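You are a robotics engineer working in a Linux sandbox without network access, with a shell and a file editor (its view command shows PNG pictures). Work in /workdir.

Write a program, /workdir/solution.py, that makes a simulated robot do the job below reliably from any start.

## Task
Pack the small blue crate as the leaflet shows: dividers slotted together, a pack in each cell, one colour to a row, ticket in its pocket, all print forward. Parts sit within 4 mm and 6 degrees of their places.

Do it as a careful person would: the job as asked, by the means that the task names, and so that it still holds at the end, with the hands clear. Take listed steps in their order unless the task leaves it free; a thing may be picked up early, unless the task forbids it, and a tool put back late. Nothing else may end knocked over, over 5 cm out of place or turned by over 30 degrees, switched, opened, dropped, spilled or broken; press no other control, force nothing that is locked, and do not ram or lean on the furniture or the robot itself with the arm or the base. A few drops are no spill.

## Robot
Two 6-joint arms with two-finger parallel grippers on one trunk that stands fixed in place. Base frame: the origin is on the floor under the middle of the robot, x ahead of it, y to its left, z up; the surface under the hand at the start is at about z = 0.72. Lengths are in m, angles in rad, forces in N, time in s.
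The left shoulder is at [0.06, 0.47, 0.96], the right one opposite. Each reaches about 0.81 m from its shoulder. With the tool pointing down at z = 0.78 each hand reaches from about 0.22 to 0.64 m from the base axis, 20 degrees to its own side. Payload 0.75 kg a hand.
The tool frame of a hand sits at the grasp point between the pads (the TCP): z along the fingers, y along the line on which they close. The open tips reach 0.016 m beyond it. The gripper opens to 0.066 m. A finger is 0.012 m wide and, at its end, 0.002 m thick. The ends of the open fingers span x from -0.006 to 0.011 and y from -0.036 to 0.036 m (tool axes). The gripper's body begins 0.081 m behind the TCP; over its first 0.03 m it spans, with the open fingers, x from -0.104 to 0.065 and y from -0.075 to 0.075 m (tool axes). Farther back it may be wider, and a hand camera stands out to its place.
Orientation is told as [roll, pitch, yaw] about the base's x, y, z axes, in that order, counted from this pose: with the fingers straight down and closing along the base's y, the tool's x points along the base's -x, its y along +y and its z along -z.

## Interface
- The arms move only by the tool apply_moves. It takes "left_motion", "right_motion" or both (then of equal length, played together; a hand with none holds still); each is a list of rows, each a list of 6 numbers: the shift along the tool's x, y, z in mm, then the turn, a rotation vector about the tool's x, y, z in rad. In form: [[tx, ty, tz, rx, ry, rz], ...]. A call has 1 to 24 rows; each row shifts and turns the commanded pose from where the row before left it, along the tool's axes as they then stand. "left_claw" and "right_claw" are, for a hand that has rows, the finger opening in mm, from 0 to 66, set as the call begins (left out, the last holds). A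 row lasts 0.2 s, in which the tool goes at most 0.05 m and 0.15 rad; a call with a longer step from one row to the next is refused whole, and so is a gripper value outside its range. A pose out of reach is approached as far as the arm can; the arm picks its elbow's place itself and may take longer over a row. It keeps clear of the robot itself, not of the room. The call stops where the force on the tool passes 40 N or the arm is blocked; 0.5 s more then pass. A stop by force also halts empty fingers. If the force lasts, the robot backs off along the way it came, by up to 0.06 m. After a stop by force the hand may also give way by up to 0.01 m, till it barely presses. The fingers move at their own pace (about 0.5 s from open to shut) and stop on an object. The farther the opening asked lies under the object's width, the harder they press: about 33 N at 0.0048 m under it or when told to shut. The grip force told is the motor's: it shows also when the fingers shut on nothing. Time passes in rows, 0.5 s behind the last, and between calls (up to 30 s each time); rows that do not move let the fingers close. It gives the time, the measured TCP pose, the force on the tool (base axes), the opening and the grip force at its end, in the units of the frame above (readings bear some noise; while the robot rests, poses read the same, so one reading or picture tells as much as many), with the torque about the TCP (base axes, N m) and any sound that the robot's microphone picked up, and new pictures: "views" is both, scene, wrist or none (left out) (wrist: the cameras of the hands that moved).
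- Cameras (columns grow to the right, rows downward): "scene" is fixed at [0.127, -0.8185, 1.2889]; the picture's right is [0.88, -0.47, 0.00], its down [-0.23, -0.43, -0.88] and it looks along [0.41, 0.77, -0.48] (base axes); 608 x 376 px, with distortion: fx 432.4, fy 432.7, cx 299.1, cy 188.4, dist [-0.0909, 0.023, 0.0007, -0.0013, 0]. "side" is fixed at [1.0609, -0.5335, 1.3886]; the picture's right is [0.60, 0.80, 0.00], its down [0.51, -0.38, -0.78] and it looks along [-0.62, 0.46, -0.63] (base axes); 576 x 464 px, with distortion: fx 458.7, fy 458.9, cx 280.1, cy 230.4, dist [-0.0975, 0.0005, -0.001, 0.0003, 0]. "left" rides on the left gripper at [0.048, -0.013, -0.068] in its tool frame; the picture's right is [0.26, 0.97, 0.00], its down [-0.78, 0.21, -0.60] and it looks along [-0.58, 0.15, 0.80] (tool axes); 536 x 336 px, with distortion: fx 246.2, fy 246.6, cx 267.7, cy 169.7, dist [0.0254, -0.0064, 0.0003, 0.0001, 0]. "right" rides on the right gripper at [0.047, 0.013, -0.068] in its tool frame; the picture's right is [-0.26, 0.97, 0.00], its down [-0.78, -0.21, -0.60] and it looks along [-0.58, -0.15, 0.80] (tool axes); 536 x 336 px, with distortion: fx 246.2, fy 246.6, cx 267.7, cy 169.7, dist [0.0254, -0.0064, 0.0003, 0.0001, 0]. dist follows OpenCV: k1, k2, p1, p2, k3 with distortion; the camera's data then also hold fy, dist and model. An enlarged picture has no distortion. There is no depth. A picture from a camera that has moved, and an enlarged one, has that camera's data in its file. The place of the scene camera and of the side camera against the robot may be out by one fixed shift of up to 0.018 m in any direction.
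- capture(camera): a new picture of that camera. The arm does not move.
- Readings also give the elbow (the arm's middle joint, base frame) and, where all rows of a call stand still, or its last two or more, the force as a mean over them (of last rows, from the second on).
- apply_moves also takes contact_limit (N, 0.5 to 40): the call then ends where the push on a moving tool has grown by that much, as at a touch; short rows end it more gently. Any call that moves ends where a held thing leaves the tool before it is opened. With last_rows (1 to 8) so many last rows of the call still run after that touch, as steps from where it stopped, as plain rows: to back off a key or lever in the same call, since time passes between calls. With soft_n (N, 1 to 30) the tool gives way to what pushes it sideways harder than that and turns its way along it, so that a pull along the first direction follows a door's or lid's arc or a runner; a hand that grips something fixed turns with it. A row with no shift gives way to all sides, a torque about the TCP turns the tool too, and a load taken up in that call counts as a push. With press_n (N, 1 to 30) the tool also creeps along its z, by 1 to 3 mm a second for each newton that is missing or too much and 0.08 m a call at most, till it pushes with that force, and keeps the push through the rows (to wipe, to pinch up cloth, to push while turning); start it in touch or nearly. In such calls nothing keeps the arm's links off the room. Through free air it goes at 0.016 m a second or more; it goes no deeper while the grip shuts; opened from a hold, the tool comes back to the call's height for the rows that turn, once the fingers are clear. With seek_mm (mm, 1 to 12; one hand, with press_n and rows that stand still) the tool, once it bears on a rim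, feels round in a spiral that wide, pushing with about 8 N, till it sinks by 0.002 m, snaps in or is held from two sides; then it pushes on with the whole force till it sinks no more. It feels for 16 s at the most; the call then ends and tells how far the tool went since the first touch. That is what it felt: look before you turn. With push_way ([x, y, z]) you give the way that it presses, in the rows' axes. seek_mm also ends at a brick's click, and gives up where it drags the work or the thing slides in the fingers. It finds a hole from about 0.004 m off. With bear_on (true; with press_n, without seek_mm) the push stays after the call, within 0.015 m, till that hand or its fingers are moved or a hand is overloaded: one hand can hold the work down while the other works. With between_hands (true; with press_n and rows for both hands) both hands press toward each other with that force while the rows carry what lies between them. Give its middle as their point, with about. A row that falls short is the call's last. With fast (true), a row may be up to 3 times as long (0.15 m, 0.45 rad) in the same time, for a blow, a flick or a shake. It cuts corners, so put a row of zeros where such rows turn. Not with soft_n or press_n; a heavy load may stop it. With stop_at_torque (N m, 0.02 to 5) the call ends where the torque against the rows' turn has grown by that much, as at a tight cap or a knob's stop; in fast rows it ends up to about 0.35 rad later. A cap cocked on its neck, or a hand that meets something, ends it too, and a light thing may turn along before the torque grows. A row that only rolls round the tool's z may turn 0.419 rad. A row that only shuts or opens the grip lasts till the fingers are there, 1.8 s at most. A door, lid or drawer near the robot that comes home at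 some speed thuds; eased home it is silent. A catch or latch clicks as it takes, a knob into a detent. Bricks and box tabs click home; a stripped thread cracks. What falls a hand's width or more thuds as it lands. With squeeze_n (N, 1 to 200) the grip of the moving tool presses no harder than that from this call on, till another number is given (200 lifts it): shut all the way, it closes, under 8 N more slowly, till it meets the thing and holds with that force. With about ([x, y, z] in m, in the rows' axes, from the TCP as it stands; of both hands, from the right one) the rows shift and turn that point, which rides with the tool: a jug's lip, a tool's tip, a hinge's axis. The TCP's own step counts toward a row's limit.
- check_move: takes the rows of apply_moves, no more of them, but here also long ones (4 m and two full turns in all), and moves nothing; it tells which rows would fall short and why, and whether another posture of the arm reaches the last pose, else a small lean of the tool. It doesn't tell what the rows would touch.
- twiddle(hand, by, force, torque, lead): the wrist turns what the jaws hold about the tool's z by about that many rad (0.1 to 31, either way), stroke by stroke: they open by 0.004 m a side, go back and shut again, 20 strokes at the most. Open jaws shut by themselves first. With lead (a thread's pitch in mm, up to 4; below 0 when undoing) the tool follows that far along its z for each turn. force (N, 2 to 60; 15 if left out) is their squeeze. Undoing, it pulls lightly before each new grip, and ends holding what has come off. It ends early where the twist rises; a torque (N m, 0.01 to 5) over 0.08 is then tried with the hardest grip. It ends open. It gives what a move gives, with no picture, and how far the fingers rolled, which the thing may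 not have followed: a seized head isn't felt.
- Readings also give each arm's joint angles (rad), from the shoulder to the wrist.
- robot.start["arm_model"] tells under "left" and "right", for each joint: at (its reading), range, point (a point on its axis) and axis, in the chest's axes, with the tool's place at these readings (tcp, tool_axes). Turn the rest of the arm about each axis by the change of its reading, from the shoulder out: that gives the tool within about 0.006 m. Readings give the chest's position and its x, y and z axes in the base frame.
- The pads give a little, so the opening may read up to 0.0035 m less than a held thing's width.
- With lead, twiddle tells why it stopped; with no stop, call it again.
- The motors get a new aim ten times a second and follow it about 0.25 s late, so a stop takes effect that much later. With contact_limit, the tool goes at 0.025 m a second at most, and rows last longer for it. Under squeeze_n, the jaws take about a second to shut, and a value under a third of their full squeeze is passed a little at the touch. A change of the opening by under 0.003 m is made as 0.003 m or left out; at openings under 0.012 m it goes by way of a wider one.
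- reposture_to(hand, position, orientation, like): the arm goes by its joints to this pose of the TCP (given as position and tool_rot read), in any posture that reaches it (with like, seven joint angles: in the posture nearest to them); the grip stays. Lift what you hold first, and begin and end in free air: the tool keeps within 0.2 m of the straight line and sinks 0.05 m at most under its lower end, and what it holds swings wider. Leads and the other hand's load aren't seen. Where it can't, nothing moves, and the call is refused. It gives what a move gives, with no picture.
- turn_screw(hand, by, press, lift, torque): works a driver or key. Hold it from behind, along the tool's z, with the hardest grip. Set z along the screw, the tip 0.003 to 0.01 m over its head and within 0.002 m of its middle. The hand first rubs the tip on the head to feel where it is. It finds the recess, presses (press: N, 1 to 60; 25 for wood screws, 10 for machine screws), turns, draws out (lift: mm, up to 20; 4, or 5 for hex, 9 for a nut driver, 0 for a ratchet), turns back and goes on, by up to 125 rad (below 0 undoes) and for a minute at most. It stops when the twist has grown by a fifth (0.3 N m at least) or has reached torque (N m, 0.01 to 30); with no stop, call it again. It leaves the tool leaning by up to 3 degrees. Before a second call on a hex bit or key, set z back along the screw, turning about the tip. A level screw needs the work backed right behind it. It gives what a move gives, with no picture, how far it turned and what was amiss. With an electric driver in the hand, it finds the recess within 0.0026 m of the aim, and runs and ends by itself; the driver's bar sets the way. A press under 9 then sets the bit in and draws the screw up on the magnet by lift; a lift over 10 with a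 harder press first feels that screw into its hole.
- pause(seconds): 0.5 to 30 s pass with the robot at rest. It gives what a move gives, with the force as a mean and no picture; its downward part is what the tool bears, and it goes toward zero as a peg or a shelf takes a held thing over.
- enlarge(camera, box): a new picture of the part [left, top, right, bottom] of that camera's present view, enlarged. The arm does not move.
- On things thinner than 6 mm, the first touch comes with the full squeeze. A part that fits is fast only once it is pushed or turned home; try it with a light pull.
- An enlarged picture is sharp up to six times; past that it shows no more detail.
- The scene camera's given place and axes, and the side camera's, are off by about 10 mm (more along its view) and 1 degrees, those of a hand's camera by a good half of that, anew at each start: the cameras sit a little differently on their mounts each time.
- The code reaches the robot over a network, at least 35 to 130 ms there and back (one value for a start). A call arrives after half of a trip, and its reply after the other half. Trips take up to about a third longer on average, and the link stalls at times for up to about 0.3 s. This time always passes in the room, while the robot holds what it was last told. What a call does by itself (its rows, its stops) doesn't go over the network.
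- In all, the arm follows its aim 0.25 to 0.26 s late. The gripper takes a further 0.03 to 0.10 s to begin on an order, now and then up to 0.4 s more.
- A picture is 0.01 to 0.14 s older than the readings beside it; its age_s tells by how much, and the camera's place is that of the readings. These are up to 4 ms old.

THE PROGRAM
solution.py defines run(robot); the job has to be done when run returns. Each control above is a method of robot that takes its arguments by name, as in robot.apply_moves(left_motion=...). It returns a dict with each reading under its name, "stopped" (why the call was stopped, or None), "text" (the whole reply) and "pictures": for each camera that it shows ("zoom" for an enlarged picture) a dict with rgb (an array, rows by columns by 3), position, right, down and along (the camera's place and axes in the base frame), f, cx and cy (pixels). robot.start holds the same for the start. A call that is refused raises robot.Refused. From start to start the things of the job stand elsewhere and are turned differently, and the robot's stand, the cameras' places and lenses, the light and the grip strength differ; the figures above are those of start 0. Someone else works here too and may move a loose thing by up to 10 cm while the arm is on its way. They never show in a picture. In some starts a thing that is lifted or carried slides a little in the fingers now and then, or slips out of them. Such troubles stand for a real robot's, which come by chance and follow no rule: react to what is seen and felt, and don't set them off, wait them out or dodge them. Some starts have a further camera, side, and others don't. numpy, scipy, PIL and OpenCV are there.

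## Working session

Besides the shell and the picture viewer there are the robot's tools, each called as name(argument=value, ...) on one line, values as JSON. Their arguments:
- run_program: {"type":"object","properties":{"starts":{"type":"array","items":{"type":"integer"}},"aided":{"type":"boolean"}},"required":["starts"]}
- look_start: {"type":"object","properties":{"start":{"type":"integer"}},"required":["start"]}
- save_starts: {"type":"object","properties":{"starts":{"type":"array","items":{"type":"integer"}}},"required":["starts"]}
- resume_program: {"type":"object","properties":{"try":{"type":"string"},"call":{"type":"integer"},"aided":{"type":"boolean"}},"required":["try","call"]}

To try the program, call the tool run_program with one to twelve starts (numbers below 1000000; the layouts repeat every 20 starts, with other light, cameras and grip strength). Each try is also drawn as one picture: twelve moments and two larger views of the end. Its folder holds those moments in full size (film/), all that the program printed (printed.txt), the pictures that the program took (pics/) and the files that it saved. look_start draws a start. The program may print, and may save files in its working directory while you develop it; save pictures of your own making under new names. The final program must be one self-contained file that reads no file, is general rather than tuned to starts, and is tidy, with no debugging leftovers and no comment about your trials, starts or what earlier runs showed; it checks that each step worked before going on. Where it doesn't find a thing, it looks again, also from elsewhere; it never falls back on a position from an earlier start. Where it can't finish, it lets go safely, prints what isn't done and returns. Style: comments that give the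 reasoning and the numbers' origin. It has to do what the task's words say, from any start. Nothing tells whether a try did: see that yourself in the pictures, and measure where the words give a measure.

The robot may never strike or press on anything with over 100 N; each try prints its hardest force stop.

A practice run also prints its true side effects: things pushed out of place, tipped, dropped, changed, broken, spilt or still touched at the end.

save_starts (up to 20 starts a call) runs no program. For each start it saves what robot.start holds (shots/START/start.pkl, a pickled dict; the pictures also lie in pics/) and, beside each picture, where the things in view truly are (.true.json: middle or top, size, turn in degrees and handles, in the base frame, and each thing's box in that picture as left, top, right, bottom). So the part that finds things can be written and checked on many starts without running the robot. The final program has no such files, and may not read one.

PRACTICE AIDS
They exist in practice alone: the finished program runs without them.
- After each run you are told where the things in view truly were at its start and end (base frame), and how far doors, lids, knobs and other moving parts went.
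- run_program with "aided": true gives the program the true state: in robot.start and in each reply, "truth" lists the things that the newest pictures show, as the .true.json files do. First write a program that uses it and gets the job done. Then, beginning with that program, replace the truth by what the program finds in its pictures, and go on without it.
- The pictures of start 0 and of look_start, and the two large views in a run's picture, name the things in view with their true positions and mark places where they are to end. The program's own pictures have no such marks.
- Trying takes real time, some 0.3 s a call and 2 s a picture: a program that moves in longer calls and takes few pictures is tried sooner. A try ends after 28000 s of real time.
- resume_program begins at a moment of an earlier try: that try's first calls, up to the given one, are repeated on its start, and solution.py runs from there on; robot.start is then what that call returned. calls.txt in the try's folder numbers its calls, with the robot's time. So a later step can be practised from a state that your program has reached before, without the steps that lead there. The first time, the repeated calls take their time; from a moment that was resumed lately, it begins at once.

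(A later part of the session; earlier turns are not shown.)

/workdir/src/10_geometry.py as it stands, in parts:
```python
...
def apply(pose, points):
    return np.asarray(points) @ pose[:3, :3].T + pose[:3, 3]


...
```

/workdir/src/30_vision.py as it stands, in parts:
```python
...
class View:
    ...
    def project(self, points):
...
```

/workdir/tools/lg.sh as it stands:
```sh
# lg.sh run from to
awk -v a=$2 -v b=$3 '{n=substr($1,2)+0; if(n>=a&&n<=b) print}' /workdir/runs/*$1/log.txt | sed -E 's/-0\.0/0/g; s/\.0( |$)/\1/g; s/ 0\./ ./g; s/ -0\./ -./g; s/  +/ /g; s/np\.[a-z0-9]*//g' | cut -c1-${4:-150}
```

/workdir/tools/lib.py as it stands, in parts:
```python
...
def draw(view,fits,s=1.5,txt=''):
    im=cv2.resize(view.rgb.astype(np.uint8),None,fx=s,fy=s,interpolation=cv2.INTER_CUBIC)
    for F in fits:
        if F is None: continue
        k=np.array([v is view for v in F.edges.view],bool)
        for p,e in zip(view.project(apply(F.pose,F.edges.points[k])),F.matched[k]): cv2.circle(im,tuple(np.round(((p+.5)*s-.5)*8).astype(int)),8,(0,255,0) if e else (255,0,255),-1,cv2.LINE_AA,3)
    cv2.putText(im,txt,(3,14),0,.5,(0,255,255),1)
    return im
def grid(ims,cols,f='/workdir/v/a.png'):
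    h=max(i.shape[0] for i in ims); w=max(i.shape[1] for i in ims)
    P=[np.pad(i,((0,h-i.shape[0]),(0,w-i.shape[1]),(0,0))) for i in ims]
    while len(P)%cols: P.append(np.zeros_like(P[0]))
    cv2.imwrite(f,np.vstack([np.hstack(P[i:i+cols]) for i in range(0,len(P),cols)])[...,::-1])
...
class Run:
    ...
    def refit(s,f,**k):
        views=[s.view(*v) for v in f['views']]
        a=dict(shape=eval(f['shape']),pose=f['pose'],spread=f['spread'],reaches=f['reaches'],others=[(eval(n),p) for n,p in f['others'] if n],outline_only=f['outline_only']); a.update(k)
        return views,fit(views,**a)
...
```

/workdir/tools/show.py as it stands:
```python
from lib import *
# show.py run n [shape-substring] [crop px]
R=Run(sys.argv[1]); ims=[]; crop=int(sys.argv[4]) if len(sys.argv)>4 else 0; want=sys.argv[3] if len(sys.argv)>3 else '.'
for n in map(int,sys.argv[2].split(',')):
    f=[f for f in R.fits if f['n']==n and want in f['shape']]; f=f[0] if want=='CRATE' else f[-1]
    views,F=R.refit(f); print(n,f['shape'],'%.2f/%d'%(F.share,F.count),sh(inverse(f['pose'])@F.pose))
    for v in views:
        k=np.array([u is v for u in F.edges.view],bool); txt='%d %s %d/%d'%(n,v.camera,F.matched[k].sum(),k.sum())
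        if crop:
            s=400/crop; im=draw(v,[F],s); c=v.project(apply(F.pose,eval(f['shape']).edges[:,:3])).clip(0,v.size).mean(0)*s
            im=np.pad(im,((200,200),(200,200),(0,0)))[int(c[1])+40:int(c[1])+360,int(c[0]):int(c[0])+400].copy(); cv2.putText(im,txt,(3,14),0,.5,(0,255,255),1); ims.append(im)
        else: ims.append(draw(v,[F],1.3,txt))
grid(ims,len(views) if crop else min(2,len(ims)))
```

```bash
cd /workdir/tools; python show.py 014_start124 946,1021,625 . 150; sh lg.sh 014_start131 494 734 125
```

```text
946 RED.pinched 0.57/51 [-5.42  0.48  2.86  0.04  1.61 -0.19]
1021 RED.pinched 0.68/21 [16.23 -0.04  3.81  0.01 -5.77  0.07]
625 YELLOW.pinched 0.65/49 [-0.24  0.53  0.12  0.14  0.04 -0.4 ]
[494] judged red pack .29 [-0.5 -1. .2 -. -. -. ]
[494] red pack left from 456.1 276.7 726.5 0 0 -85.1 to -92 -51 6 0 0 0 grip 0 0 128 0 180 0
[497] stands -.8 -.1 -.5 0 0 .1 .95 .85/77
[505] aloft grip -.2 0 -2.6 0 -.4 0 .64 .33/74 .86/96 .80/311 .74/643 print .00
[509] stage 0 -2.5 .6 -2.6 .1 .3 0 | grip -.4 0 -3.7 0 -.9 0 .70 .41/92 .83/78 .81/303 .76/642 print .00
[515] stage 0 1.9 -1.2 -.6 -.2 -.5 .2 | grip -.5 0 -3.9 0 -.6 0 .70 .43/97 .82/75 .82/309 .75/648 print .00
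[519] stage 1 -1.1 .9 -1.6 .1 0 .1 | grip -.7 0 -4.3 0 -.6 0 .75 .47/94 .80/82 .82/303 .73/617 print .00
[524] stage 2 3.5 -.8 .4 .2 -1.6 -.1 | grip -.2 0 -2.9 0 .8 0 .54 .25/52 .45/45 .80/309 .71/616 print .00
[528] stage 2 -3.9 -1.5 4.4 .1 1 -.4 | grip -1.2 0 .7 0 -.3 0 .61 .27/51 .61/59 .80/309 .71/611 print .00
[532] stage 1 -4.4 4 -5 -.1 2.1 -.1 | grip -.6 0 -2.6 0 -2.4 0 .77 .58/94 .69/86 .82/312 .75/631 print .00
[539] stage 2 -.1 -1.1 2 0 -.6 -.1 | grip -.7 0 -1.4 0 -2.2 0 .65 .26/64 .39/37 .80/312 .70/607 print .00
[545] stands 3.5 .5 -3.3 .1 .5 .1 .87 .81/202
[546] judged red pack .89 [ 3.5 -.5 .2 .1 -. -. ]
[546] red pack left from 329.1 77.5 726.2 .1 -.1 -81.6 to -92 -51 6 0 0 0 grip 0 0 128 0 180 0
[550] stands .2 -.1 -.3 -.1 .2 .1 .85 .77/218
[555] aloft grip -1.3 0 5.2 0 .2 0 .74 .29/59 .44/69 .80/317 .71/619 print .00
[565] stage 2 -.8 1.1 3.1 .2 0 -.2 | grip -1.5 0 4.6 0 .2 0 .73 .34/49 .51/69 .77/303 .71/614 print .00
[571] stands .1 2.2 -3.9 -.1 .1 .5 .90 .84/212
[572] judged red pack .86 [-0.5 3.3 .7 .1 .1 .3]
[572] red pack left from 332.4 82.2 726.7 .1 .1 -81.2 to -92 -51 6 0 0 0 grip 0 0 128 0 180 0
[576] stands -.2 .1 -.5 0 -.1 0 .88 .80/224
[581] aloft grip -1.1 0 1.4 0 -.4 0 .64 .34/54 .52/70 .80/311 .72/631 print .00
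[585] stage 2 1.4 -1.3 3.8 -.2 -.7 .1 | grip -1.8 0 5.3 0 .1 0 .59 .17/47 .51/61 .79/309 .71/619 print .00
[591] stands -.6 3.3 -4.6 .2 .8 .2 .91 .75/177
[592] judged red pack .63 [ 1.1 2.1 .7 -. .2 .3]
[592] red pack left from 518.3 393.9 726.7 -.1 -.2 -80.7 to 92 -51 6 0 0 0 grip -4.1 0 127.1 0 156 0
[595] stands -.3 -.2 -.4 -.1 .3 .2 .83 .39/67
[603] aloft grip .3 0 1 0 0 0 .68 .26/73 .73/11 .81/298 .71/589 print .00
[608] stage 0 -1.8 .6 2 -.1 .6 -.2 | grip .4 0 .9 0 -.5 0 .76 .27/94 .86/18 .82/308 .73/609 print .00
[612] stage 1 -1.7 .3 -3.8 0 .3 .2 | grip 0 0 .3 0 -.4 0 .78 .29/98 .74/20 .78/287 .70/608 print .00
[616] stage 2 -1.8 -.1 .5 -.1 .3 .1 | grip -.8 0 .6 0 -.9 0 .83 .65/95 .77/17 .75/271 .67/558 print .00
[622] stands 3.6 -1.4 -2.2 .1 -.2 -.6 .86 .45/234
[623] judged red pack .60 [ 1.9 -1.4 -.2 -. .1 -.6]
[623] ticket right from 530.5 -335.8 728 .1 .1 14.1 to 0 -88 40 0 0 0 grip 0 0 68 0 180 0
[629] stands .5 -2 .4 1.9 -.3 .3 .65 .53/47
[637] aloft grip 0 0 -2.2 0 -.7 0 .42 .22/43 .40/29 .69/325 .75/642 print .00
[646] stage 0 -.9 .7 .4 0 .1 .1 | grip -.4 0 -2.6 0 -.8 0 .59 .33/57 .78/32 .67/317 .69/570 print .00
[650] stage 1 -.7 1.8 -.8 .2 -.1 0 | grip -.6 0 -3.3 0 -.8 0 .51 .29/37 .23/7 .67/298 .70/552 print .00
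[654] stage 2 .9 .7 .6 .2 -.2 .7 | grip -.7 0 -2.8 0 -.6 0 .52 .35/34 .37/7 .65/299 .68/523 print .00
[660] stands .1 1 -2.7 -1.2 .1 0 .53 .41/86
[661] judged ticket .50 [ .7 1.9 -.1 -.9 -.1 .7]
[674] inspected .84 .61/368 print 1.17
[674] judged green pack .20 [-0.3 .3 .3 .1 .1 1.2]
[674] inspected .83 .67/343 print .69
[674] judged green pack .17 [-0.4 -.2 .5 .1 .2 .3]
[674] inspected .76 .56/283 print .17
[674] judged green pack .23 [-0.7 -.6 .2 . . .1]
[674] inspected .76 .63/358 print .80
[674] judged yellow pack .47 [-1.8 -.1 .6 .1 . -.2]
[674] inspected .82 .69/327 print .51
[674] judged yellow pack .79 [ 2.9 -1.1 .6 .1 .1 -.9]
[674] inspected .73 .63/288 print .44
[674] judged yellow pack .24 [-0.9 .1 .1 .1 -.1 .2]
[674] inspected .83 .66/360 print .50
[674] judged red pack .38 [-0.6 -1.3 .6 -.1 -.1 -.1]
[674] inspected .81 .66/341 print .49
[674] judged red pack .68 [ 1.3 2.4 .2 -.1 -.1 .1]
[674] inspected .83 .70/311 print .34
[674] judged red pack .78 [ 2.5 -1.8 .7 -. .1 -.7]
[674] inspected .75 .54/117 print .22
[674] judged ticket .49 [ 1. 1.7 -.1 -.9 -.1 .5]
[674] yellow pack right from 405.8 -96 726.6 .2 0 -82.4 to 92 0 6 0 0 0 grip 0 0 128 0 180 0
[681] stands .3 .4 .1 0 0 .1 .83 .71/233
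[687] aloft grip -.2 0 1 0 .2 0 .75 .45/89 .62/8 .68/317 .70/555 print .00
[691] stage 2 1.3 -.6 .5 0 -.2 0 | grip 0 0 1 0 .4 0 .76 .39/89 .56/9 .67/296 .72/560 print .00
[697] stands -2.1 .3 -.9 .1 .4 .4 .84 .77/232
[698] judged yellow pack .33 [-0.6 -.3 1.1 .1 .2 .5]
[698] red pack right from 354.5 -103.2 726.7 0 .1 -82.2 to 92 -51 6 0 0 0 grip 0 0 128 0 180 0
[703] stands .5 .7 .4 -.1 0 .3 .81 .75/223
[708] aloft grip 0 0 -1.8 0 .1 0 .80 .54/96 .23/6 .65/282 .73/573 print .00
[714] stage 2 -.4 -.4 .7 .2 -.1 -.1 | grip .1 0 -1.4 0 .1 0 .66 .43/83 .31/11 .66/277 .70/562 print .00
[720] stands -.5 .1 -1.1 -.3 .2 .3 .83 .75/233
[721] judged red pack .33 [-0.7 -.2 1.1 -.1 .1 .2]
[734] inspected .83 .62/356 print 1.17
[734] judged green pack .20 [-0.3 .4 .2 .1 .1 1.2]
[734] inspected .83 .69/338 print .68
[734] judged green pack .15 [-0.5 -. .3 .1 .2 .3]
[734] inspected .79 .69/294 print .17
[734] judged green pack .25 [-0.7 -.7 .2 . . .1]
[734] inspected .75 .66/350 print .79
[734] judged yellow pack .50 [-1.9 .1 .5 .1 .2 . ]
[734] inspected .82 .73/335 print .53
[734] judged yellow pack .37 [-1.4 -.1 .5 .1 .3 .4]
[734] inspected .76 .52/296 print .44
[734] judged yellow pack .25 [-1. .1 . .1 -.1 .2]
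[734] inspected .79 .58/325 print .50
[734] judged red pack .34 [-0.6 -1.1 .5 -. -. .1]
[734] inspected .80 .62/333 print .49
[734] judged red pack .70 [ 1.3 2.5 .1 -.1 -.2 .1]
[734] inspected .80 .71/289 print .36
[734] judged red pack .36 [-1.3 -. .5 -. . -.1]
[734] inspected .70 .46/101 print .22
[734] judged ticket .51 [ .8 1.8 -.3 -.9 -.1 .6]
[734] PRINT The crate is packed.
```

View /workdir/v/a.png

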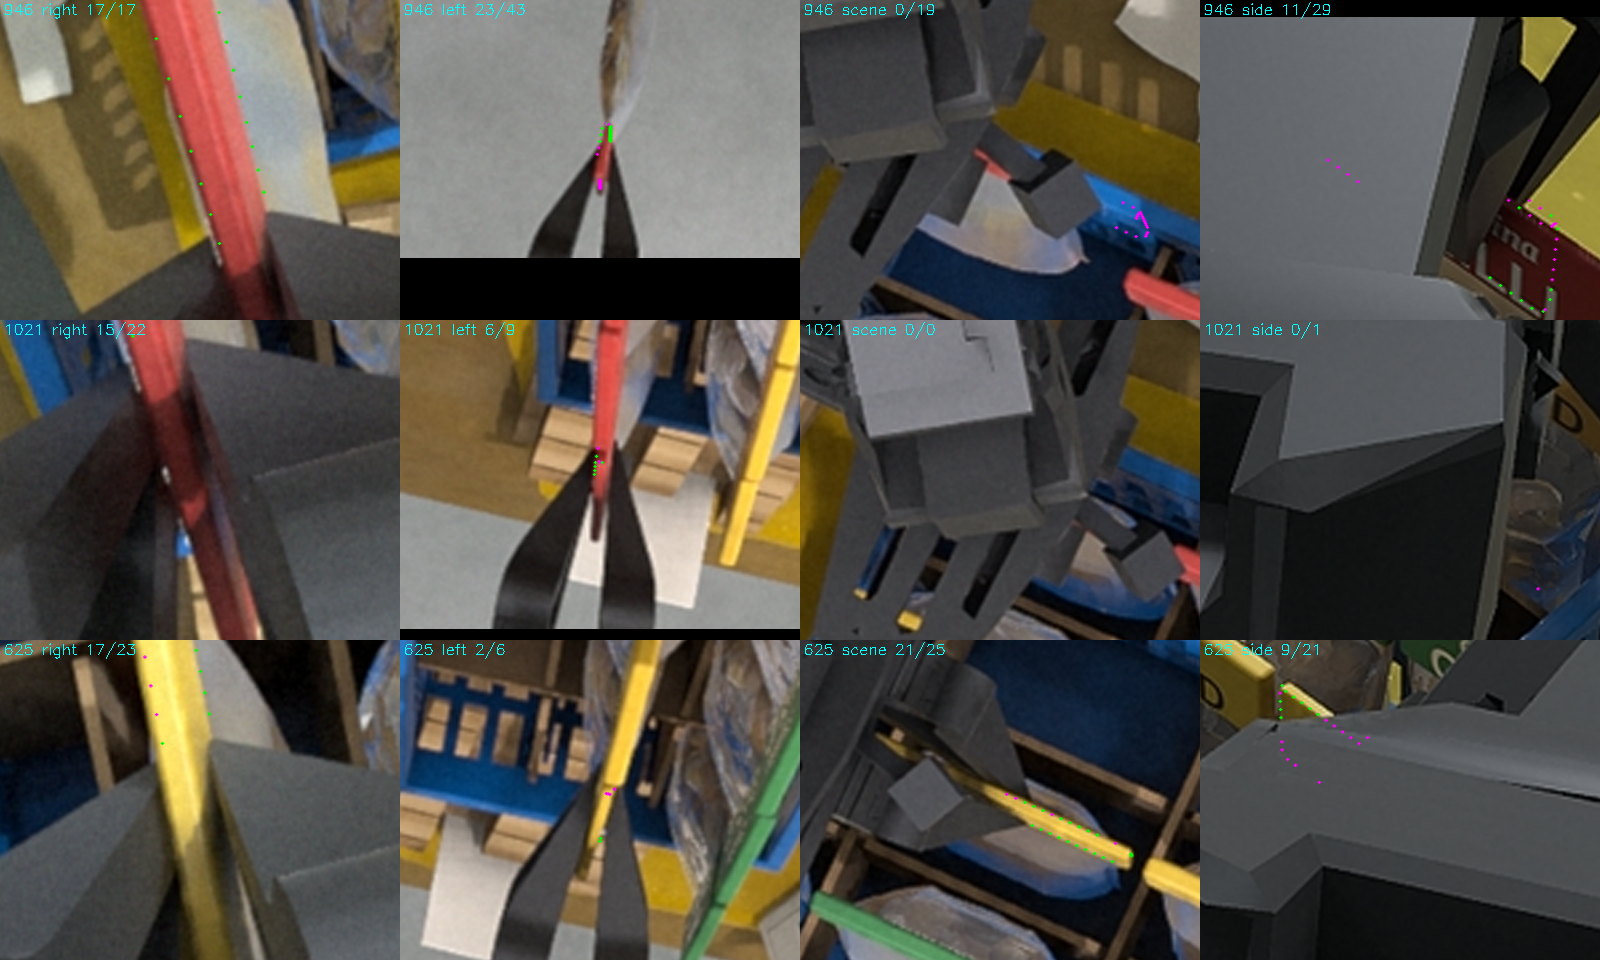

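```bash
cd /workdir/tools; cat > x5.py <<'E'
from lib import *
ims=[]
for nm in sys.argv[1:]:
    R=Run(nm); seen=set()
    for f in R.fits:
        if f['shape']=='TICKET.shape' and len(f['views'])==1 and f['n']>300 and f['n'] not in seen:
            seen.add(f['n']); views,F=R.refit(f); v=views[0]
            if v.key[0]!=f['n']: continue
            c=v.project(apply(F.pose,[0,0,.065])); s=2.5; im=draw(v,[F],s)
            im=np.pad(im,((250,250),(250,250),(0,0)))[int(c[1]*s)+30:int(c[1]*s)+470,int(c[0]*s)+120:int(c[0]*s)+380].copy(); cv2.putText(im,'%s %.2f/%d'%(nm[-3:],F.share,F.count),(3,14),0,.5,(255,0,0),1); ims.append(im)
grid(ims,4)
E
python x5.py 014_start124 014_start131 014_start120 013_start101 013_start102 013_start108
```

```text
(no output)
```

View /workdir/v/a.png

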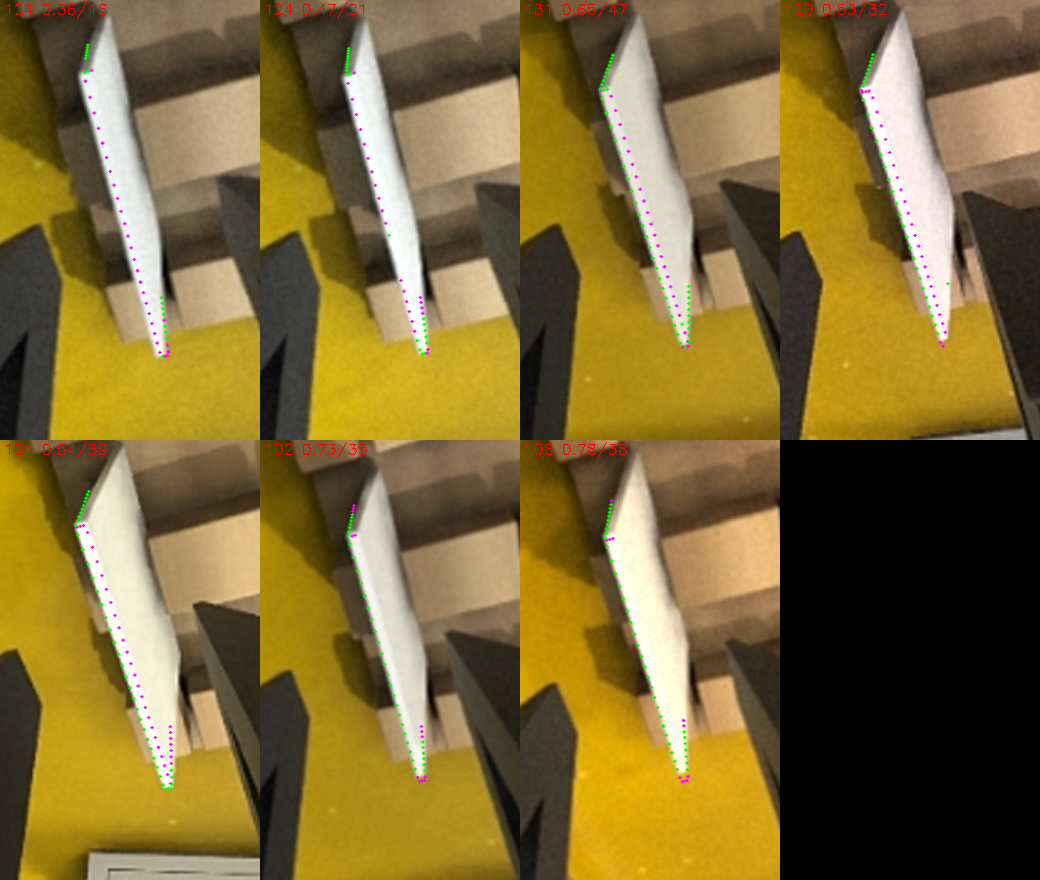

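```bash
cd /workdir && wc -l src/*.py exp/*.py && cat src/0*.py src/10_geometry.py src/20_arm.py
```

```text
    91 src/10_geometry.py
   237 src/20_arm.py
   308 src/30_vision.py
   134 src/40_things.py
   191 src/50_eyes.py
   248 src/60_bench.py
   197 src/70_plan.py
   175 src/80_hands.py
   106 src/90_job.py
    74 exp/base.py
    42 exp/debug.py
    26 exp/e1.py
    29 exp/e2.py
    35 exp/e3.py
     9 exp/e4.py
    17 exp/e5.py
    34 exp/e6.py
    12 exp/e7.py
    15 exp/e8.py
    19 exp/main.py
  1999 total
import collections
import copy
import functools
import itertools

import cv2
import numpy as np
from scipy.linalg import block_diag, eigvalsh
from scipy.optimize import least_squares

MM = 0.001
DEG = np.pi / 180


# ---------------------------------------------------------------------------
# Poses: 4 x 4 matrices; a small change of pose is [shift, rotation vector]
# ---------------------------------------------------------------------------

def rotation(vector):
    return cv2.Rodrigues(np.asarray(vector, float).reshape(3, 1))[0]


def rotation_vector(matrix):
    axis = np.array([matrix[2, 1] - matrix[1, 2], matrix[0, 2] - matrix[2, 0], matrix[1, 0] - matrix[0, 1]]) / 2
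    sine, cosine = np.linalg.norm(axis), (np.trace(matrix) - 1) / 2
    if cosine < -0.9:
        return cv2.Rodrigues(np.ascontiguousarray(matrix))[0].ravel()
    return axis if sine < 1e-12 else axis * np.arctan2(sine, cosine) / sine


def frame(position=(0, 0, 0), turn=(0, 0, 0)):
    pose = np.eye(4)
    pose[:3, :3] = turn if np.ndim(turn) == 2 else rotation(turn)
    pose[:3, 3] = position
    return pose


def twist(change):
    return frame(change[:3], change[3:6])


def untwist(pose):
    return np.r_[pose[:3, 3], rotation_vector(pose[:3, :3])]


def inverse(pose):
    return frame(-pose[:3, :3].T @ pose[:3, 3], pose[:3, :3].T)


def carried(pose):
    """The matrix that takes a small change of this pose into the axes in which the pose is given."""
    axes = pose[:3, :3]
    return np.block([[axes, np.cross(pose[:3, 3], axes.T).T], [np.zeros((3, 3)), axes]])


def apply(pose, points):
    return np.asarray(points) @ pose[:3, :3].T + pose[:3, 3]


def apply_each(poses, points):
    return points @ np.swapaxes(poses[..., :3, :3], -1, -2) + poses[..., None, :3, 3]


def unit(vectors):
    return vectors / (np.linalg.norm(vectors, axis=-1, keepdims=True) + 1e-12)


def yaw_of(pose):
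    return np.arctan2(pose[1, 0], pose[0, 0])


def wrap(angle):
    return (angle + np.pi) % (2 * np.pi) - np.pi


def upright(x, y, z, yaw):
    return frame([x, y, z], [0, 0, yaw])


HALF_TURN = np.diag([-1.0, -1, 1, 1])
CORNERS = np.array(list(itertools.product((-1, 1), repeat=3)))


def facing_like(pose, other):
    """Of a pose and its half turn, the one that is nearer to another."""
    return pose if pose[:3, 0] @ other[:3, 0] > 0 else pose @ HALF_TURN


def raised(pose, height):
    return frame([0, 0, height]) @ pose


# ---------------------------------------------------------------------------
# Arms
# ---------------------------------------------------------------------------

DOWN = np.diag([-1.0, 1, -1, 1])    # the tool's axes with the fingers straight down
JOINTS = [0, 1, 3, 4, 5, 6]         # the third entry of the robot's joint lists is no joint
ROWS_PER_CALL, ROW_SHIFT, ROW_TURN = 24, 0.049, 0.148       # just inside the robot's limits
FAST, SLOW, CREEP = 40 * MM, 12 * MM, 3 * MM                # length of a row

# How far an arm may differ from its readings (one standard deviation): the joints' zeros (rad), their give under
# the hand's weight (rad for a metre of lever), the camera's seat on the hand and the arm's on the trunk (m, rad).
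ARM_DOUBT = np.array([[0.04] * 6, [0.08] * 6, [0.006] * 3 + [0.008] * 3, [0.002] * 3 + [0.004] * 3])


class Trouble(Exception):
    """A step did not work."""


class Stopped(Trouble):
    """The robot cut a move short."""


class Missing(Trouble):
    """A thing is not where it was last seen."""


class Link:
    """The robot and its newest readings."""

    def __init__(self, robot):
        self.robot, self.readings = robot, dict(robot.start)

    def call(self, name, **arguments):
        try:
            reply = getattr(self.robot, name)(**arguments)
        except self.robot.Refused as refusal:
            raise Trouble(f"the robot refused {name}: {refusal}") from refusal
        self.readings.update(reply)
        return reply


def told_pose(picture):
    left, _, right = np.linalg.svd(np.column_stack([picture["right"], picture["down"], picture["along"]]))
    return frame(picture["position"], left @ right)


class Arm:
    """One arm: its kinematics, its calibration, and moves that allow for the friction of its joints.

    Angles are those of a right arm; the left one counts its waist and its two rolls the other way round.
    """

    def __init__(self, link, side):
        start = link.robot.start
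        model = start["arm_model"][side]
        points, axes = np.array(model["point"]), np.array(model["axis"])
        upper = points[3] - points[1]
        self.link, self.side = link, side
        self.shoulder = points[1] + start["chest position"]
        self.outward = np.sign(self.shoulder[1])
        self.upper, self.fore = np.linalg.norm(upper), np.linalg.norm(points[5] - points[3])
        self.hand = np.linalg.norm(model["tcp"] - points[5])
        self.crank = np.arctan2(np.cross([0, 0, 1], upper) @ axes[1], upper[2]) - model["at"][1]
        signs = np.where([1, 0, 0, 1, 0, 1], -self.outward, 1)
        self.limits = np.sort(np.array(model["range"])[JOINTS] * signs[:, None]) + [0.05, -0.05]
        # A nearly straight elbow or wrist can't be steered, and a forearm rolled on its back would swing round.
        self.limits[2, 0], self.limits[3], self.limits[4, 0] = self.crank + 0.26, (-1.5, 1.5), 0.25
        self.mount = inverse(self.read_pose()) @ told_pose(start["pictures"][side])
        # The hands are sent straight down at the start; what is read beyond that is sag.
        self.command = frame(start[side + "_position"], np.round(self.read_pose()[:3, :3]))
        self.errors = np.zeros_like(ARM_DOUBT)
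        self.lead_errors = np.zeros((2, 6))

    def forward(self, q):
        """The tool's pose at these joint angles, as the motors reckon it."""
        upper = rotation([0, 0, q[0]]) @ rotation([0, q[1] + self.crank, 0])
        fore = upper @ rotation([0, q[2] - self.crank, 0])
        hand = fore @ rotation([0, 0, q[3]]) @ rotation([0, q[4], 0]) @ rotation([0, 0, q[5]])
        return frame(self.shoulder + self.upper * upper[:, 2] + self.fore * fore[:, 2] + self.hand * hand[:, 2], hand)

    def backward(self, poses):
        """The joint angles for one such pose or an array of them; the arm is straight where they are too far."""
        reach = poses[..., :3, 3] - self.hand * poses[..., :3, 2] - self.shoulder
        span = np.clip(np.linalg.norm(reach, axis=-1), 0.05, self.upper + self.fore - 1e-6)
        heading, slope = np.arctan2(reach[..., 1], reach[..., 0]), np.arccos(unit(reach)[..., 2])
        upper = slope - np.arccos((self.upper ** 2 + span ** 2 - self.fore ** 2) / (2 * self.upper * span))
        fore = slope + np.arccos((self.fore ** 2 + span ** 2 - self.upper ** 2) / (2 * self.fore * span))
        x, y, z = (poses[..., row, :3] for row in range(3))
        cos, sin = np.cos(heading)[..., None], np.sin(heading)[..., None]
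        x, y = cos * x + sin * y, cos * y - sin * x
        cos, sin = np.cos(fore)[..., None], np.sin(fore)[..., None]
        x, z = cos * x - sin * z, cos * z + sin * x
        return np.stack([heading, upper - self.crank, fore - upper + self.crank, np.arctan2(y[..., 2], x[..., 2]),
                         np.arccos(np.clip(z[..., 2], -1, 1)), np.arctan2(z[..., 1], -z[..., 0])], -1)

    def levers(self, q):
        """The lever of the hand's weight about each joint; the weight acts about 0.08 m beyond the wrist."""
        fore = q[1] + q[2]
        ahead = 0.08 * (np.sin(fore) * np.cos(q[4]) + np.cos(fore) * np.sin(q[4]) * np.cos(q[3]))
        elbow = self.fore * np.sin(fore) + ahead
        return np.array([0, self.upper * np.sin(q[1] + self.crank) + elbow, elbow,
                         -0.08 * np.sin(fore) * np.sin(q[4]) * np.sin(q[3]),
                         0.08 * (np.cos(fore) * np.sin(q[4]) + np.sin(fore) * np.cos(q[4]) * np.cos(q[3])), 0])

    def seat(self, errors):
        return frame(self.shoulder) @ twist(errors[3]) @ frame(-self.shoulder)

    def tool_at(self, q, errors):
        return self.seat(errors) @ self.forward(q + errors[0] + errors[1] * self.levers(q))

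    def camera_at(self, q, errors):
        return self.tool_at(q, errors) @ self.mount @ twist(errors[2])

    def angles_for(self, pose):
        """The readings at which the tool truly has this pose."""
        q = self.backward(inverse(self.seat(self.errors)) @ pose) - self.errors[0]
        return q - self.errors[1] * self.levers(q - self.errors[1] * self.levers(q))

    def room(self, poses):
        """How far (rad) the joint nearest to its end is from it at these true poses."""
        stretched = self.levers([0, 0.6, 0.8, 0, 1.7, 0])
        q = self.backward(inverse(self.seat(self.errors)) @ poses) - self.errors[0] - self.errors[1] * stretched
        # The last roll needs the least room, as no correction asks much of it.
        return (np.minimum(q - self.limits[:, 0], self.limits[:, 1] - q) * [1, 1, 1, 1, 1, 2.5]).min(-1)

    def read_pose(self):
        roll, pitch, yaw = self.link.readings[self.side + "_tool_rot"]
        turn = rotation([0, 0, yaw]) @ rotation([0, pitch, 0]) @ rotation([roll, 0, 0])
        return frame(self.link.readings[self.side + "_position"], turn) @ DOWN

    def angles(self):
        return self.backward(self.read_pose())

    def tool(self):
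        return self.tool_at(self.angles(), self.errors)

    def camera(self):
        return self.camera_at(self.angles(), self.errors)

    def opening(self):
        return self.link.readings[self.side + "_grip_width"]

    def looking(self, eye, target, yaw):
        """The tool's pose, near this yaw, with the camera at the eye and the target in view above the fingers."""
        ray = rotation([0, 0, yaw]) @ DOWN[:3, :3] @ self.mount[:3, :3] @ unit(np.array([0, -0.24, 1]))
        sight = unit(target - eye)
        turn = rotation(unit(np.cross(ray, sight)) * np.arccos(np.clip(ray @ sight, -1, 1)))
        turn = turn @ rotation([0, 0, yaw]) @ DOWN[:3, :3]
        return frame(eye - turn @ self.mount[:3, 3], turn)

    def lead(self, q, direction):
        """How far the command has to be ahead of joints that move up (1) or down (-1), or hold still (0).

        The figures come from stepping each joint to and fro; the shoulder's grow with the arm's lever.
        What they miss is learnt from every move.
        """
        lever = self.levers(q)[1]
        sag = np.array([0, -0.045 * (lever - 0.3), 0, 0, -0.008, 0])
        friction = np.array([0.003, 0.009 + 0.025 * lever, 0.006, 0.003, 0.005, 0.003])
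        up = (1 + direction) / 2
        return sag + friction * direction + (1 - up) * self.lead_errors[0] + up * self.lead_errors[1]

    def send(self, commands, opening=None):
        """Take the commanded pose through these poses."""
        rows = []
        for goal in commands:
            change = untwist(inverse(self.command) @ goal)
            count = int(max(np.linalg.norm(change[:3]) / ROW_SHIFT, np.linalg.norm(change[3:]) / ROW_TURN)) + 1
            for to_go in range(count, 0, -1):
                change = untwist(inverse(self.command) @ goal) / to_go
                rows.append([*map(float, change[:3] / MM), *map(float, change[3:])])
                self.command = self.command @ twist(change)
        fingers = {} if opening is None else {self.side + "_claw": opening}
        for first in range(0, len(rows), ROWS_PER_CALL):
            motion = {self.side + "_motion": rows[first:first + ROWS_PER_CALL]}
            reply = self.link.call("apply_moves", **motion, **fingers)
            if reply["stopped"] or "out of reach" in reply["text"]:
                self.command = self.read_pose()
                raise Stopped(f"the {self.side} arm was stopped: {reply['stopped'] or 'out of reach'}")

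    def follow(self, path, free=True):
        """Take the joints through these angles, and leave them at rest in the middle of their friction."""
        last, direction, commands = self.angles(), np.zeros(6), []
        path = np.clip(np.unwrap([last, *path], axis=0)[1:], *self.limits.T)
        for q in path:
            moving = abs(q - last) > 0.0007         # under this, the readings' own steps decide
            direction, last = np.where(moving, np.sign(q - last), direction), np.where(moving, q, last)
            commands.append(self.forward(q + self.lead(q, direction)))
        self.send(commands + commands[-1:] * 4 + [self.forward(path[-1] + self.lead(path[-1], np.zeros(6)))])
        # With the elbow nearly straight, a millimetre of reach makes a large angle, which says nothing of friction.
        if free and path[-1, 2] > self.crank + 0.7:
            miss = np.clip(path[-1] - self.angles(), -0.01, 0.01)
            self.lead_errors += miss * (0.05 * abs(direction) + 0.1 * np.array([direction < 0, direction > 0]))

    def slide(self, *goals, row=SLOW, free=True):
        """Move the tool straight to one true pose after the other."""
        path = []
        for start, goal in zip([self.tool(), *goals], goals):
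            change = untwist(inverse(start) @ goal)
            count = int(max(np.linalg.norm(change[:3]), np.linalg.norm(change[3:]) * ROW_SHIFT / ROW_TURN) / row) + 1
            path += [self.angles_for(start @ twist(change * k / count)) for k in range(1, count + 1)]
        self.follow(path, free)

    def settle(self, goal, points, play):
        """A move ends a millimetre or two off, so correct it until these points of the tool are within the play."""
        trim, most = np.zeros(6), np.repeat([2.5 * MM, 0.01], 3)
        for _ in range(6):
            miss = apply(self.tool(), points) - apply(goal, points)
            if np.linalg.norm(miss * [1, 1, 0.5], axis=-1).max() < play:
                return
            # About half of a miss comes again in the next move.
            trim = np.clip(0.7 * trim + 0.4 * untwist(inverse(self.tool()) @ goal), -most, most)
            self.slide(goal @ twist(trim), free=False)

    def travel(self, goal):
        """Move the wrist straight across, and turn the tool about the vertical the way that its roll allows."""
        start = self.tool()
        if abs(goal - start).max() < 0.02:
            return
        whole = goal[:3, :3] @ start[:3, :3].T
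        waist, *_, roll = self.angles_for(goal) - self.angles()
        yaw = waist - roll + wrap(np.arctan2(whole[1, 0] - whole[0, 1], whole[0, 0] + whole[1, 1]) - waist + roll)
        lean = rotation_vector(rotation([0, 0, -yaw]) @ whole)
        first, last = (apply(pose, [0, 0, -self.hand]) for pose in (start, goal))
        turning = np.hypot(yaw, np.linalg.norm(lean))
        count = int(max(np.linalg.norm(last - first), turning * ROW_SHIFT / ROW_TURN) / FAST) + 1
        path = []
        for part in np.arange(1, count + 1) / count:
            turn = rotation([0, 0, yaw * part]) @ rotation(lean * part) @ start[:3, :3]
            path.append(self.angles_for(frame(first + (last - first) * part + self.hand * turn[:, 2], turn)))
        self.follow(path)

    def set_fingers(self, opening):
        if abs(self.opening() / MM - opening) > 3:
            self.send([self.command] * 4, opening)
cat: 'src/0*.py': No such file or directory
```

```bash
cd /workdir && cat src/80_hands.py src/90_job.py
```

```text
# ---------------------------------------------------------------------------
# Handling: every move toward a thing is steered by a fresh measurement
# ---------------------------------------------------------------------------

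BACKED_OFF = frame([0.018, 0, -0.06])   # from here a hand's camera sees what lies before its fingers
DRAWN_BACK = frame([0, 0, -0.035])      # and here the fingertips are just clear of what they held


class Hand:
    """An arm at work, while the other one stands off and watches.

    Of the part that it holds it knows the grip that was meant, the grip as last seen, and where it was taken from.
    """

    def __init__(self, bench, arm):
        self.bench, self.eyes, self.arm = bench, bench.eyes, arm
        self.other, = (other for other in self.eyes.arms.values() if other is not arm)
        self.part = self.meant = self.grip = self.origin = None

    def holds(self):
        # Shut on the thinnest part, the fingers read a good millimetre.
        return self.part is not None and self.arm.opening() > 0.5 * MM

    def make_room(self, *places, ahead=0.36):
        other, target = self.other, apply(self.bench.crate, [0, 0, 0.18])
        aside = max(0.45, *(other.outward * place[1, 3] + 0.42 for place in places), other.outward * target[1] + 0.5)
        eye = np.array([ahead, other.outward * aside, 1.1])
        other.travel(other.looking(eye, target, np.arctan2(*(target - eye)[1::-1])))
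        other.set_fingers(66)

    def views_of(self, part):
        """Pictures of a part and the crate from all cameras, each placed anew by the crate in its picture."""
        bench = self.bench
        points = np.r_[apply(bench.crate, CRATE.corners), apply(part.pose, part.kind.shape.corners)]
        views = [self.eyes.look(self.arm.side)]
        views += [self.eyes.look(camera, points) for camera in (self.other.side, *self.eyes.fixed)]
        if not bench.track_crate(views):
            raise Missing("the crate has been moved")
        return views

    def measure_standing(self, part):
        views = self.views_of(part) if self.bench.holds(part.pose) else [self.eyes.look(self.arm.side)]
        found = fit_standing(views, part.kind, part.pose, self.bench.solids(part), 3)
        say('   stands', _sh(inverse(part.pose) @ found.pose), '%.2f %.2f/%d' % (found.share, found.least_share, found.count))
        if found.share < 0.4 or found.count < 12:
            raise Missing(f"a {part.kind.name} is not where it was")
        part.pose = found.pose

    def note_grip(self, tool):
        """The pads keep a part square between them, so it can only have slid and turned in their plane."""
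        slip = untwist(inverse(tool) @ self.part.pose @ self.meant) * [1, 0, 1, 0, 1, 0]
        self.grip = self.meant @ inverse(twist(slip))

    def measure_held(self):
        arm, part = self.arm, self.part
        if not self.holds():
            raise Missing(f"a {part.kind.name} is not in the fingers")
        part.pose = arm.tool() @ inverse(self.grip)
        views = self.views_of(part)
        tool = views[0].pose @ inverse(arm.camera()) @ arm.tool()
        found = fit_held(views, part.kind, tool @ inverse(self.grip), apply(self.grip, [0, 0, PINCH]),
                         self.bench.solids(part))
        self.note = '%.2f %.2f/%d ' % (found.share, found.least_share, found.count) + ' '.join(v.note for v in views)
        if found.share < 0.4 or found.count < 15:
            raise Trouble(f"a {part.kind.name} can't be made out in the fingers {self.note}")
        part.pose = found.pose
        self.note_grip(tool)
        self.note += ' print %.2f' % print_evidence(views, part, self.bench.solids(part))

    def take(self, part, grip):
        arm = self.arm
        arm.set_fingers(26)
        arm.travel(aloft(arm, part.pose, grip))
        arm.slide(part.pose @ grip @ BACKED_OFF)
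        self.measure_standing(part)
        arm.slide(part.pose @ grip @ DRAWN_BACK, part.pose @ grip)
        arm.settle(part.pose @ grip, [0, 0, PINCH], 1.5 * MM)
        arm.set_fingers(0)
        self.part, self.meant = part, grip
        self.note_grip(arm.tool())
        self.origin = arm.tool() @ inverse(self.grip)
        if not self.holds():
            raise Missing(f"the fingers missed a {part.kind.name}")

    def lift(self):
        arm, grip = self.arm, self.grip
        pose = arm.tool() @ inverse(grip)
        arm.slide(raised(pose, max(HOVER - pose[2, 3], 0)) @ grip, aloft(arm, pose, grip), free=False)

    def bring(self, place, stages):
        """Carry the part to a place, given in the crate's frame, and lower it there."""
        self.lift()
        self.arm.travel(aloft(self.arm, self.bench.crate @ place, self.grip))
        self.lower(place, stages, 0)

    def lower(self, place, stages, stage):
        """Lower the part by stages. It goes on only where it is seen to be in line, and back where it has caught."""
        arm, kind = self.arm, self.part.kind
        self.measure_held()
        say('   aloft grip', _sh(inverse(self.meant) @ self.grip), self.note)
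        for _ in range(14):
            height, play = np.multiply(stages[stage], MM)
            goal = raised(place, height - place[2, 3])
            tool = self.bench.crate @ goal @ inverse(self.part.pose) @ arm.tool()
            arm.slide(raised(tool, max(arm.tool()[2, 3] - tool[2, 3] - 0.02, 0)), tool,
                      row=CREEP if stage else SLOW, free=stage == 0)
            if play < 3 * MM:
                arm.settle(tool, apply(inverse(self.grip), kind.foot), 0.8 * play)
            self.measure_held()
            miss = apply(inverse(self.bench.crate @ goal) @ self.part.pose, kind.foot) - kind.foot
            say('   stage', stage, _sh(inverse(self.bench.crate @ goal) @ self.part.pose), '| grip', _sh(inverse(self.meant) @ self.grip), self.note)
            if miss[:, 2].max() > 5 * MM:
                stage = max(stage - 1, 0)
            elif abs(miss[:, :2]).max() < play:
                if stage == len(stages) - 1:
                    return
                stage += 1
        raise Trouble(f"a {kind.name} does not go in")

    def let_go(self):
        """Release the part, and see how it stands."""
        arm, part = self.arm, self.part
        arm.set_fingers(14)
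        self.part = None
        arm.slide(arm.tool() @ DRAWN_BACK, arm.tool() @ BACKED_OFF)
        arm.set_fingers(26)
        self.measure_standing(part)
        arm.slide(aloft(arm, part.pose, self.meant), row=FAST, free=False)

    def put_back(self):
        """Stand the part where it was taken from. The same readings mean the same place, so this needs no camera."""
        arm, grip = self.arm, self.grip
        self.lift()
        arm.travel(aloft(arm, self.origin, grip))
        for aside in (0, 2 * MM, -2 * MM, 0):
            tool = self.origin @ frame([0, aside, 0]) @ grip
            arm.slide(raised(tool, 0.03))
            arm.settle(raised(tool, 0.03), apply(inverse(grip), self.part.kind.foot), MM)
            arm.slide(tool, row=CREEP, free=False)
            say('   put back', _sh(inverse(tool) @ arm.tool()))
            # A card that misses its slot stays 20 mm high, on top of the stand.
            if arm.tool()[2, 3] < tool[2, 3] + 8 * MM:
                break
        self.part.pose = self.origin

    def withdraw(self):
        """After any trouble: put back what is held, and rise clear of everything."""
        arm = self.arm
        if self.holds():
            self.put_back()
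        arm.set_fingers(max(arm.opening() / MM, 20))
        self.part = None
        if arm.tool()[2, 3] < 0.94:
            clear = arm.tool() @ DRAWN_BACK
            arm.slide(clear, raised(clear, 0.975 - clear[2, 3]), free=False)

    def slide_crate(self, grip, place):
        arm, bench = self.arm, self.bench
        goal, cameras = bench.crate @ place, (*self.eyes.arms, *self.eyes.fixed)
        self.make_room(bench.crate @ grip, goal @ grip)
        arm.set_fingers(30)
        arm.travel(aloft(arm, bench.crate, grip))
        arm.slide(raised(bench.crate, 0.06) @ grip)
        if not bench.track_crate([self.eyes.look(camera) for camera in cameras]):
            raise Missing("the crate has been moved")
        arm.slide(raised(bench.crate, 0.04) @ grip, bench.crate @ grip)
        arm.set_fingers(0)
        arm.slide(goal @ grip, row=CREEP, free=False)
        bench.set_crate(arm.tool() @ inverse(grip))
        arm.slide(arm.tool(), free=False)       # takes the pull off, so that the hand doesn't spring when it opens
        arm.set_fingers(30)
        arm.slide(raised(bench.crate, 0.06) @ grip, aloft(arm, bench.crate, grip))
        bench.track_crate([self.eyes.look(camera) for camera in cameras])


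# ---------------------------------------------------------------------------
# The job
# ---------------------------------------------------------------------------

MOST_SETBACKS = 8
MOST_STEPS = 40     # there are 14 parts; the rest is for corrections


class Job:
    def __init__(self, robot):
        link = Link(robot)
        self.arms = {side: Arm(link, side) for side in ("right", "left")}
        self.eyes = Eyes(link, self.arms)
        self.bench = Bench(self.eyes)
        self.hands = {arm: Hand(self.bench, arm) for arm in self.arms.values()}
        self.planner, self.steps = None, 0

    def clear_hands(self):
        for hand in self.hands.values():
            hand.withdraw()

    def take_stock(self):
        bench = self.bench
        if bench.crate is None:
            bench.crate, bench.earlier = self.eyes.calibrate(bench.random)
            self.planner = Planner(bench, self.arms)
        if any(bench.holds(part.pose) for part in bench.parts):
            bench.inspect()
        if any(map(bench.vacant, KINDS)):
            bench.survey()

    def carry(self, part, leg, stages):
        bench, hand, place = self.bench, self.hands[leg.arm], leg.place
        say(part.kind.name, leg.arm.side, 'from', _sh(part.pose), 'to', _sh(place), 'grip', _sh(leg.grip))
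        hand.make_room(part.pose, bench.crate @ place)
        hand.take(part, leg.grip)
        try:
            if abs(apply(part.pose, part.kind.foot) - apply(bench.crate @ place, part.kind.foot)).max() < 0.012:
                hand.lower(place, stages, len(stages) - 1)
            else:
                hand.bring(place, stages)
        except Trouble as trouble:
            # Still held and its home still in reach: try once more from the top, watched from another side.
            say('TROUBLE', trouble)
            goal = bench.crate @ place
            if not (hand.holds() and bench.holds(goal) and leg.arm.room(raised(goal, 0.09) @ leg.grip) > 0.07):
                raise
            hand.make_room(goal, ahead=0.46)
            hand.bring(place, stages)
        hand.let_go()

    def step(self):
        """Take the next step of the leaflet, or set a part right; tells whether there was anything to do."""
        bench, kind = self.bench, next(filter(self.bench.vacant, KINDS), None)
        if kind is None or self.steps == MOST_STEPS:
            return False
        if not bench.loose(kind):
            raise Missing(f"no {kind.name} is left standing")
        self.steps += 1
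        route = self.planner.next_route(kind, 0.07)
        slide = None if route and bench.packed() else self.planner.crate_slide()
        if slide:
            say('shift', slide.arm.side, _sh(bench.crate), '->', _sh(bench.crate @ slide.place), _sh(slide.grip))
            self.hands[slide.arm].slide_crate(slide.grip, slide.place)
            say('   now', _sh(bench.crate))
        elif route:
            for leg in route.legs:
                self.carry(route.part, leg, kind.stages if leg is route.legs[-1] else [(1, 4)])
            route.part.tries += 1
            bench.judge(route.part)
        else:
            raise Trouble(f"no hand can take a {kind.name} to its place")
        return True

    def pack(self):
        """After any setback the hands are cleared and everything is looked at anew."""
        for _ in range(MOST_SETBACKS):
            try:
                self.clear_hands()
                self.take_stock()
                while self.step():
                    if not any(map(self.bench.vacant, KINDS)):
                        self.bench.inspect()
                return
            except Trouble as trouble:
                print(f"Setback: {trouble}.")

    def stand_down(self):
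        try:
            self.clear_hands()
            for arm in self.arms.values():
                self.eyes.park(arm)
        except Trouble as trouble:
            print(f"The hands may not be clear: {trouble}.")
        left = [f"{len(self.bench.vacant(kind))} x {kind.name}" for kind in filter(self.bench.vacant, KINDS)]
        print(f"Not done. Not in place: {', '.join(left)}." if left else "The crate is packed.")


def run(robot):
    job = Job(robot)
    try:
        job.pack()
    finally:
        job.stand_down()
```

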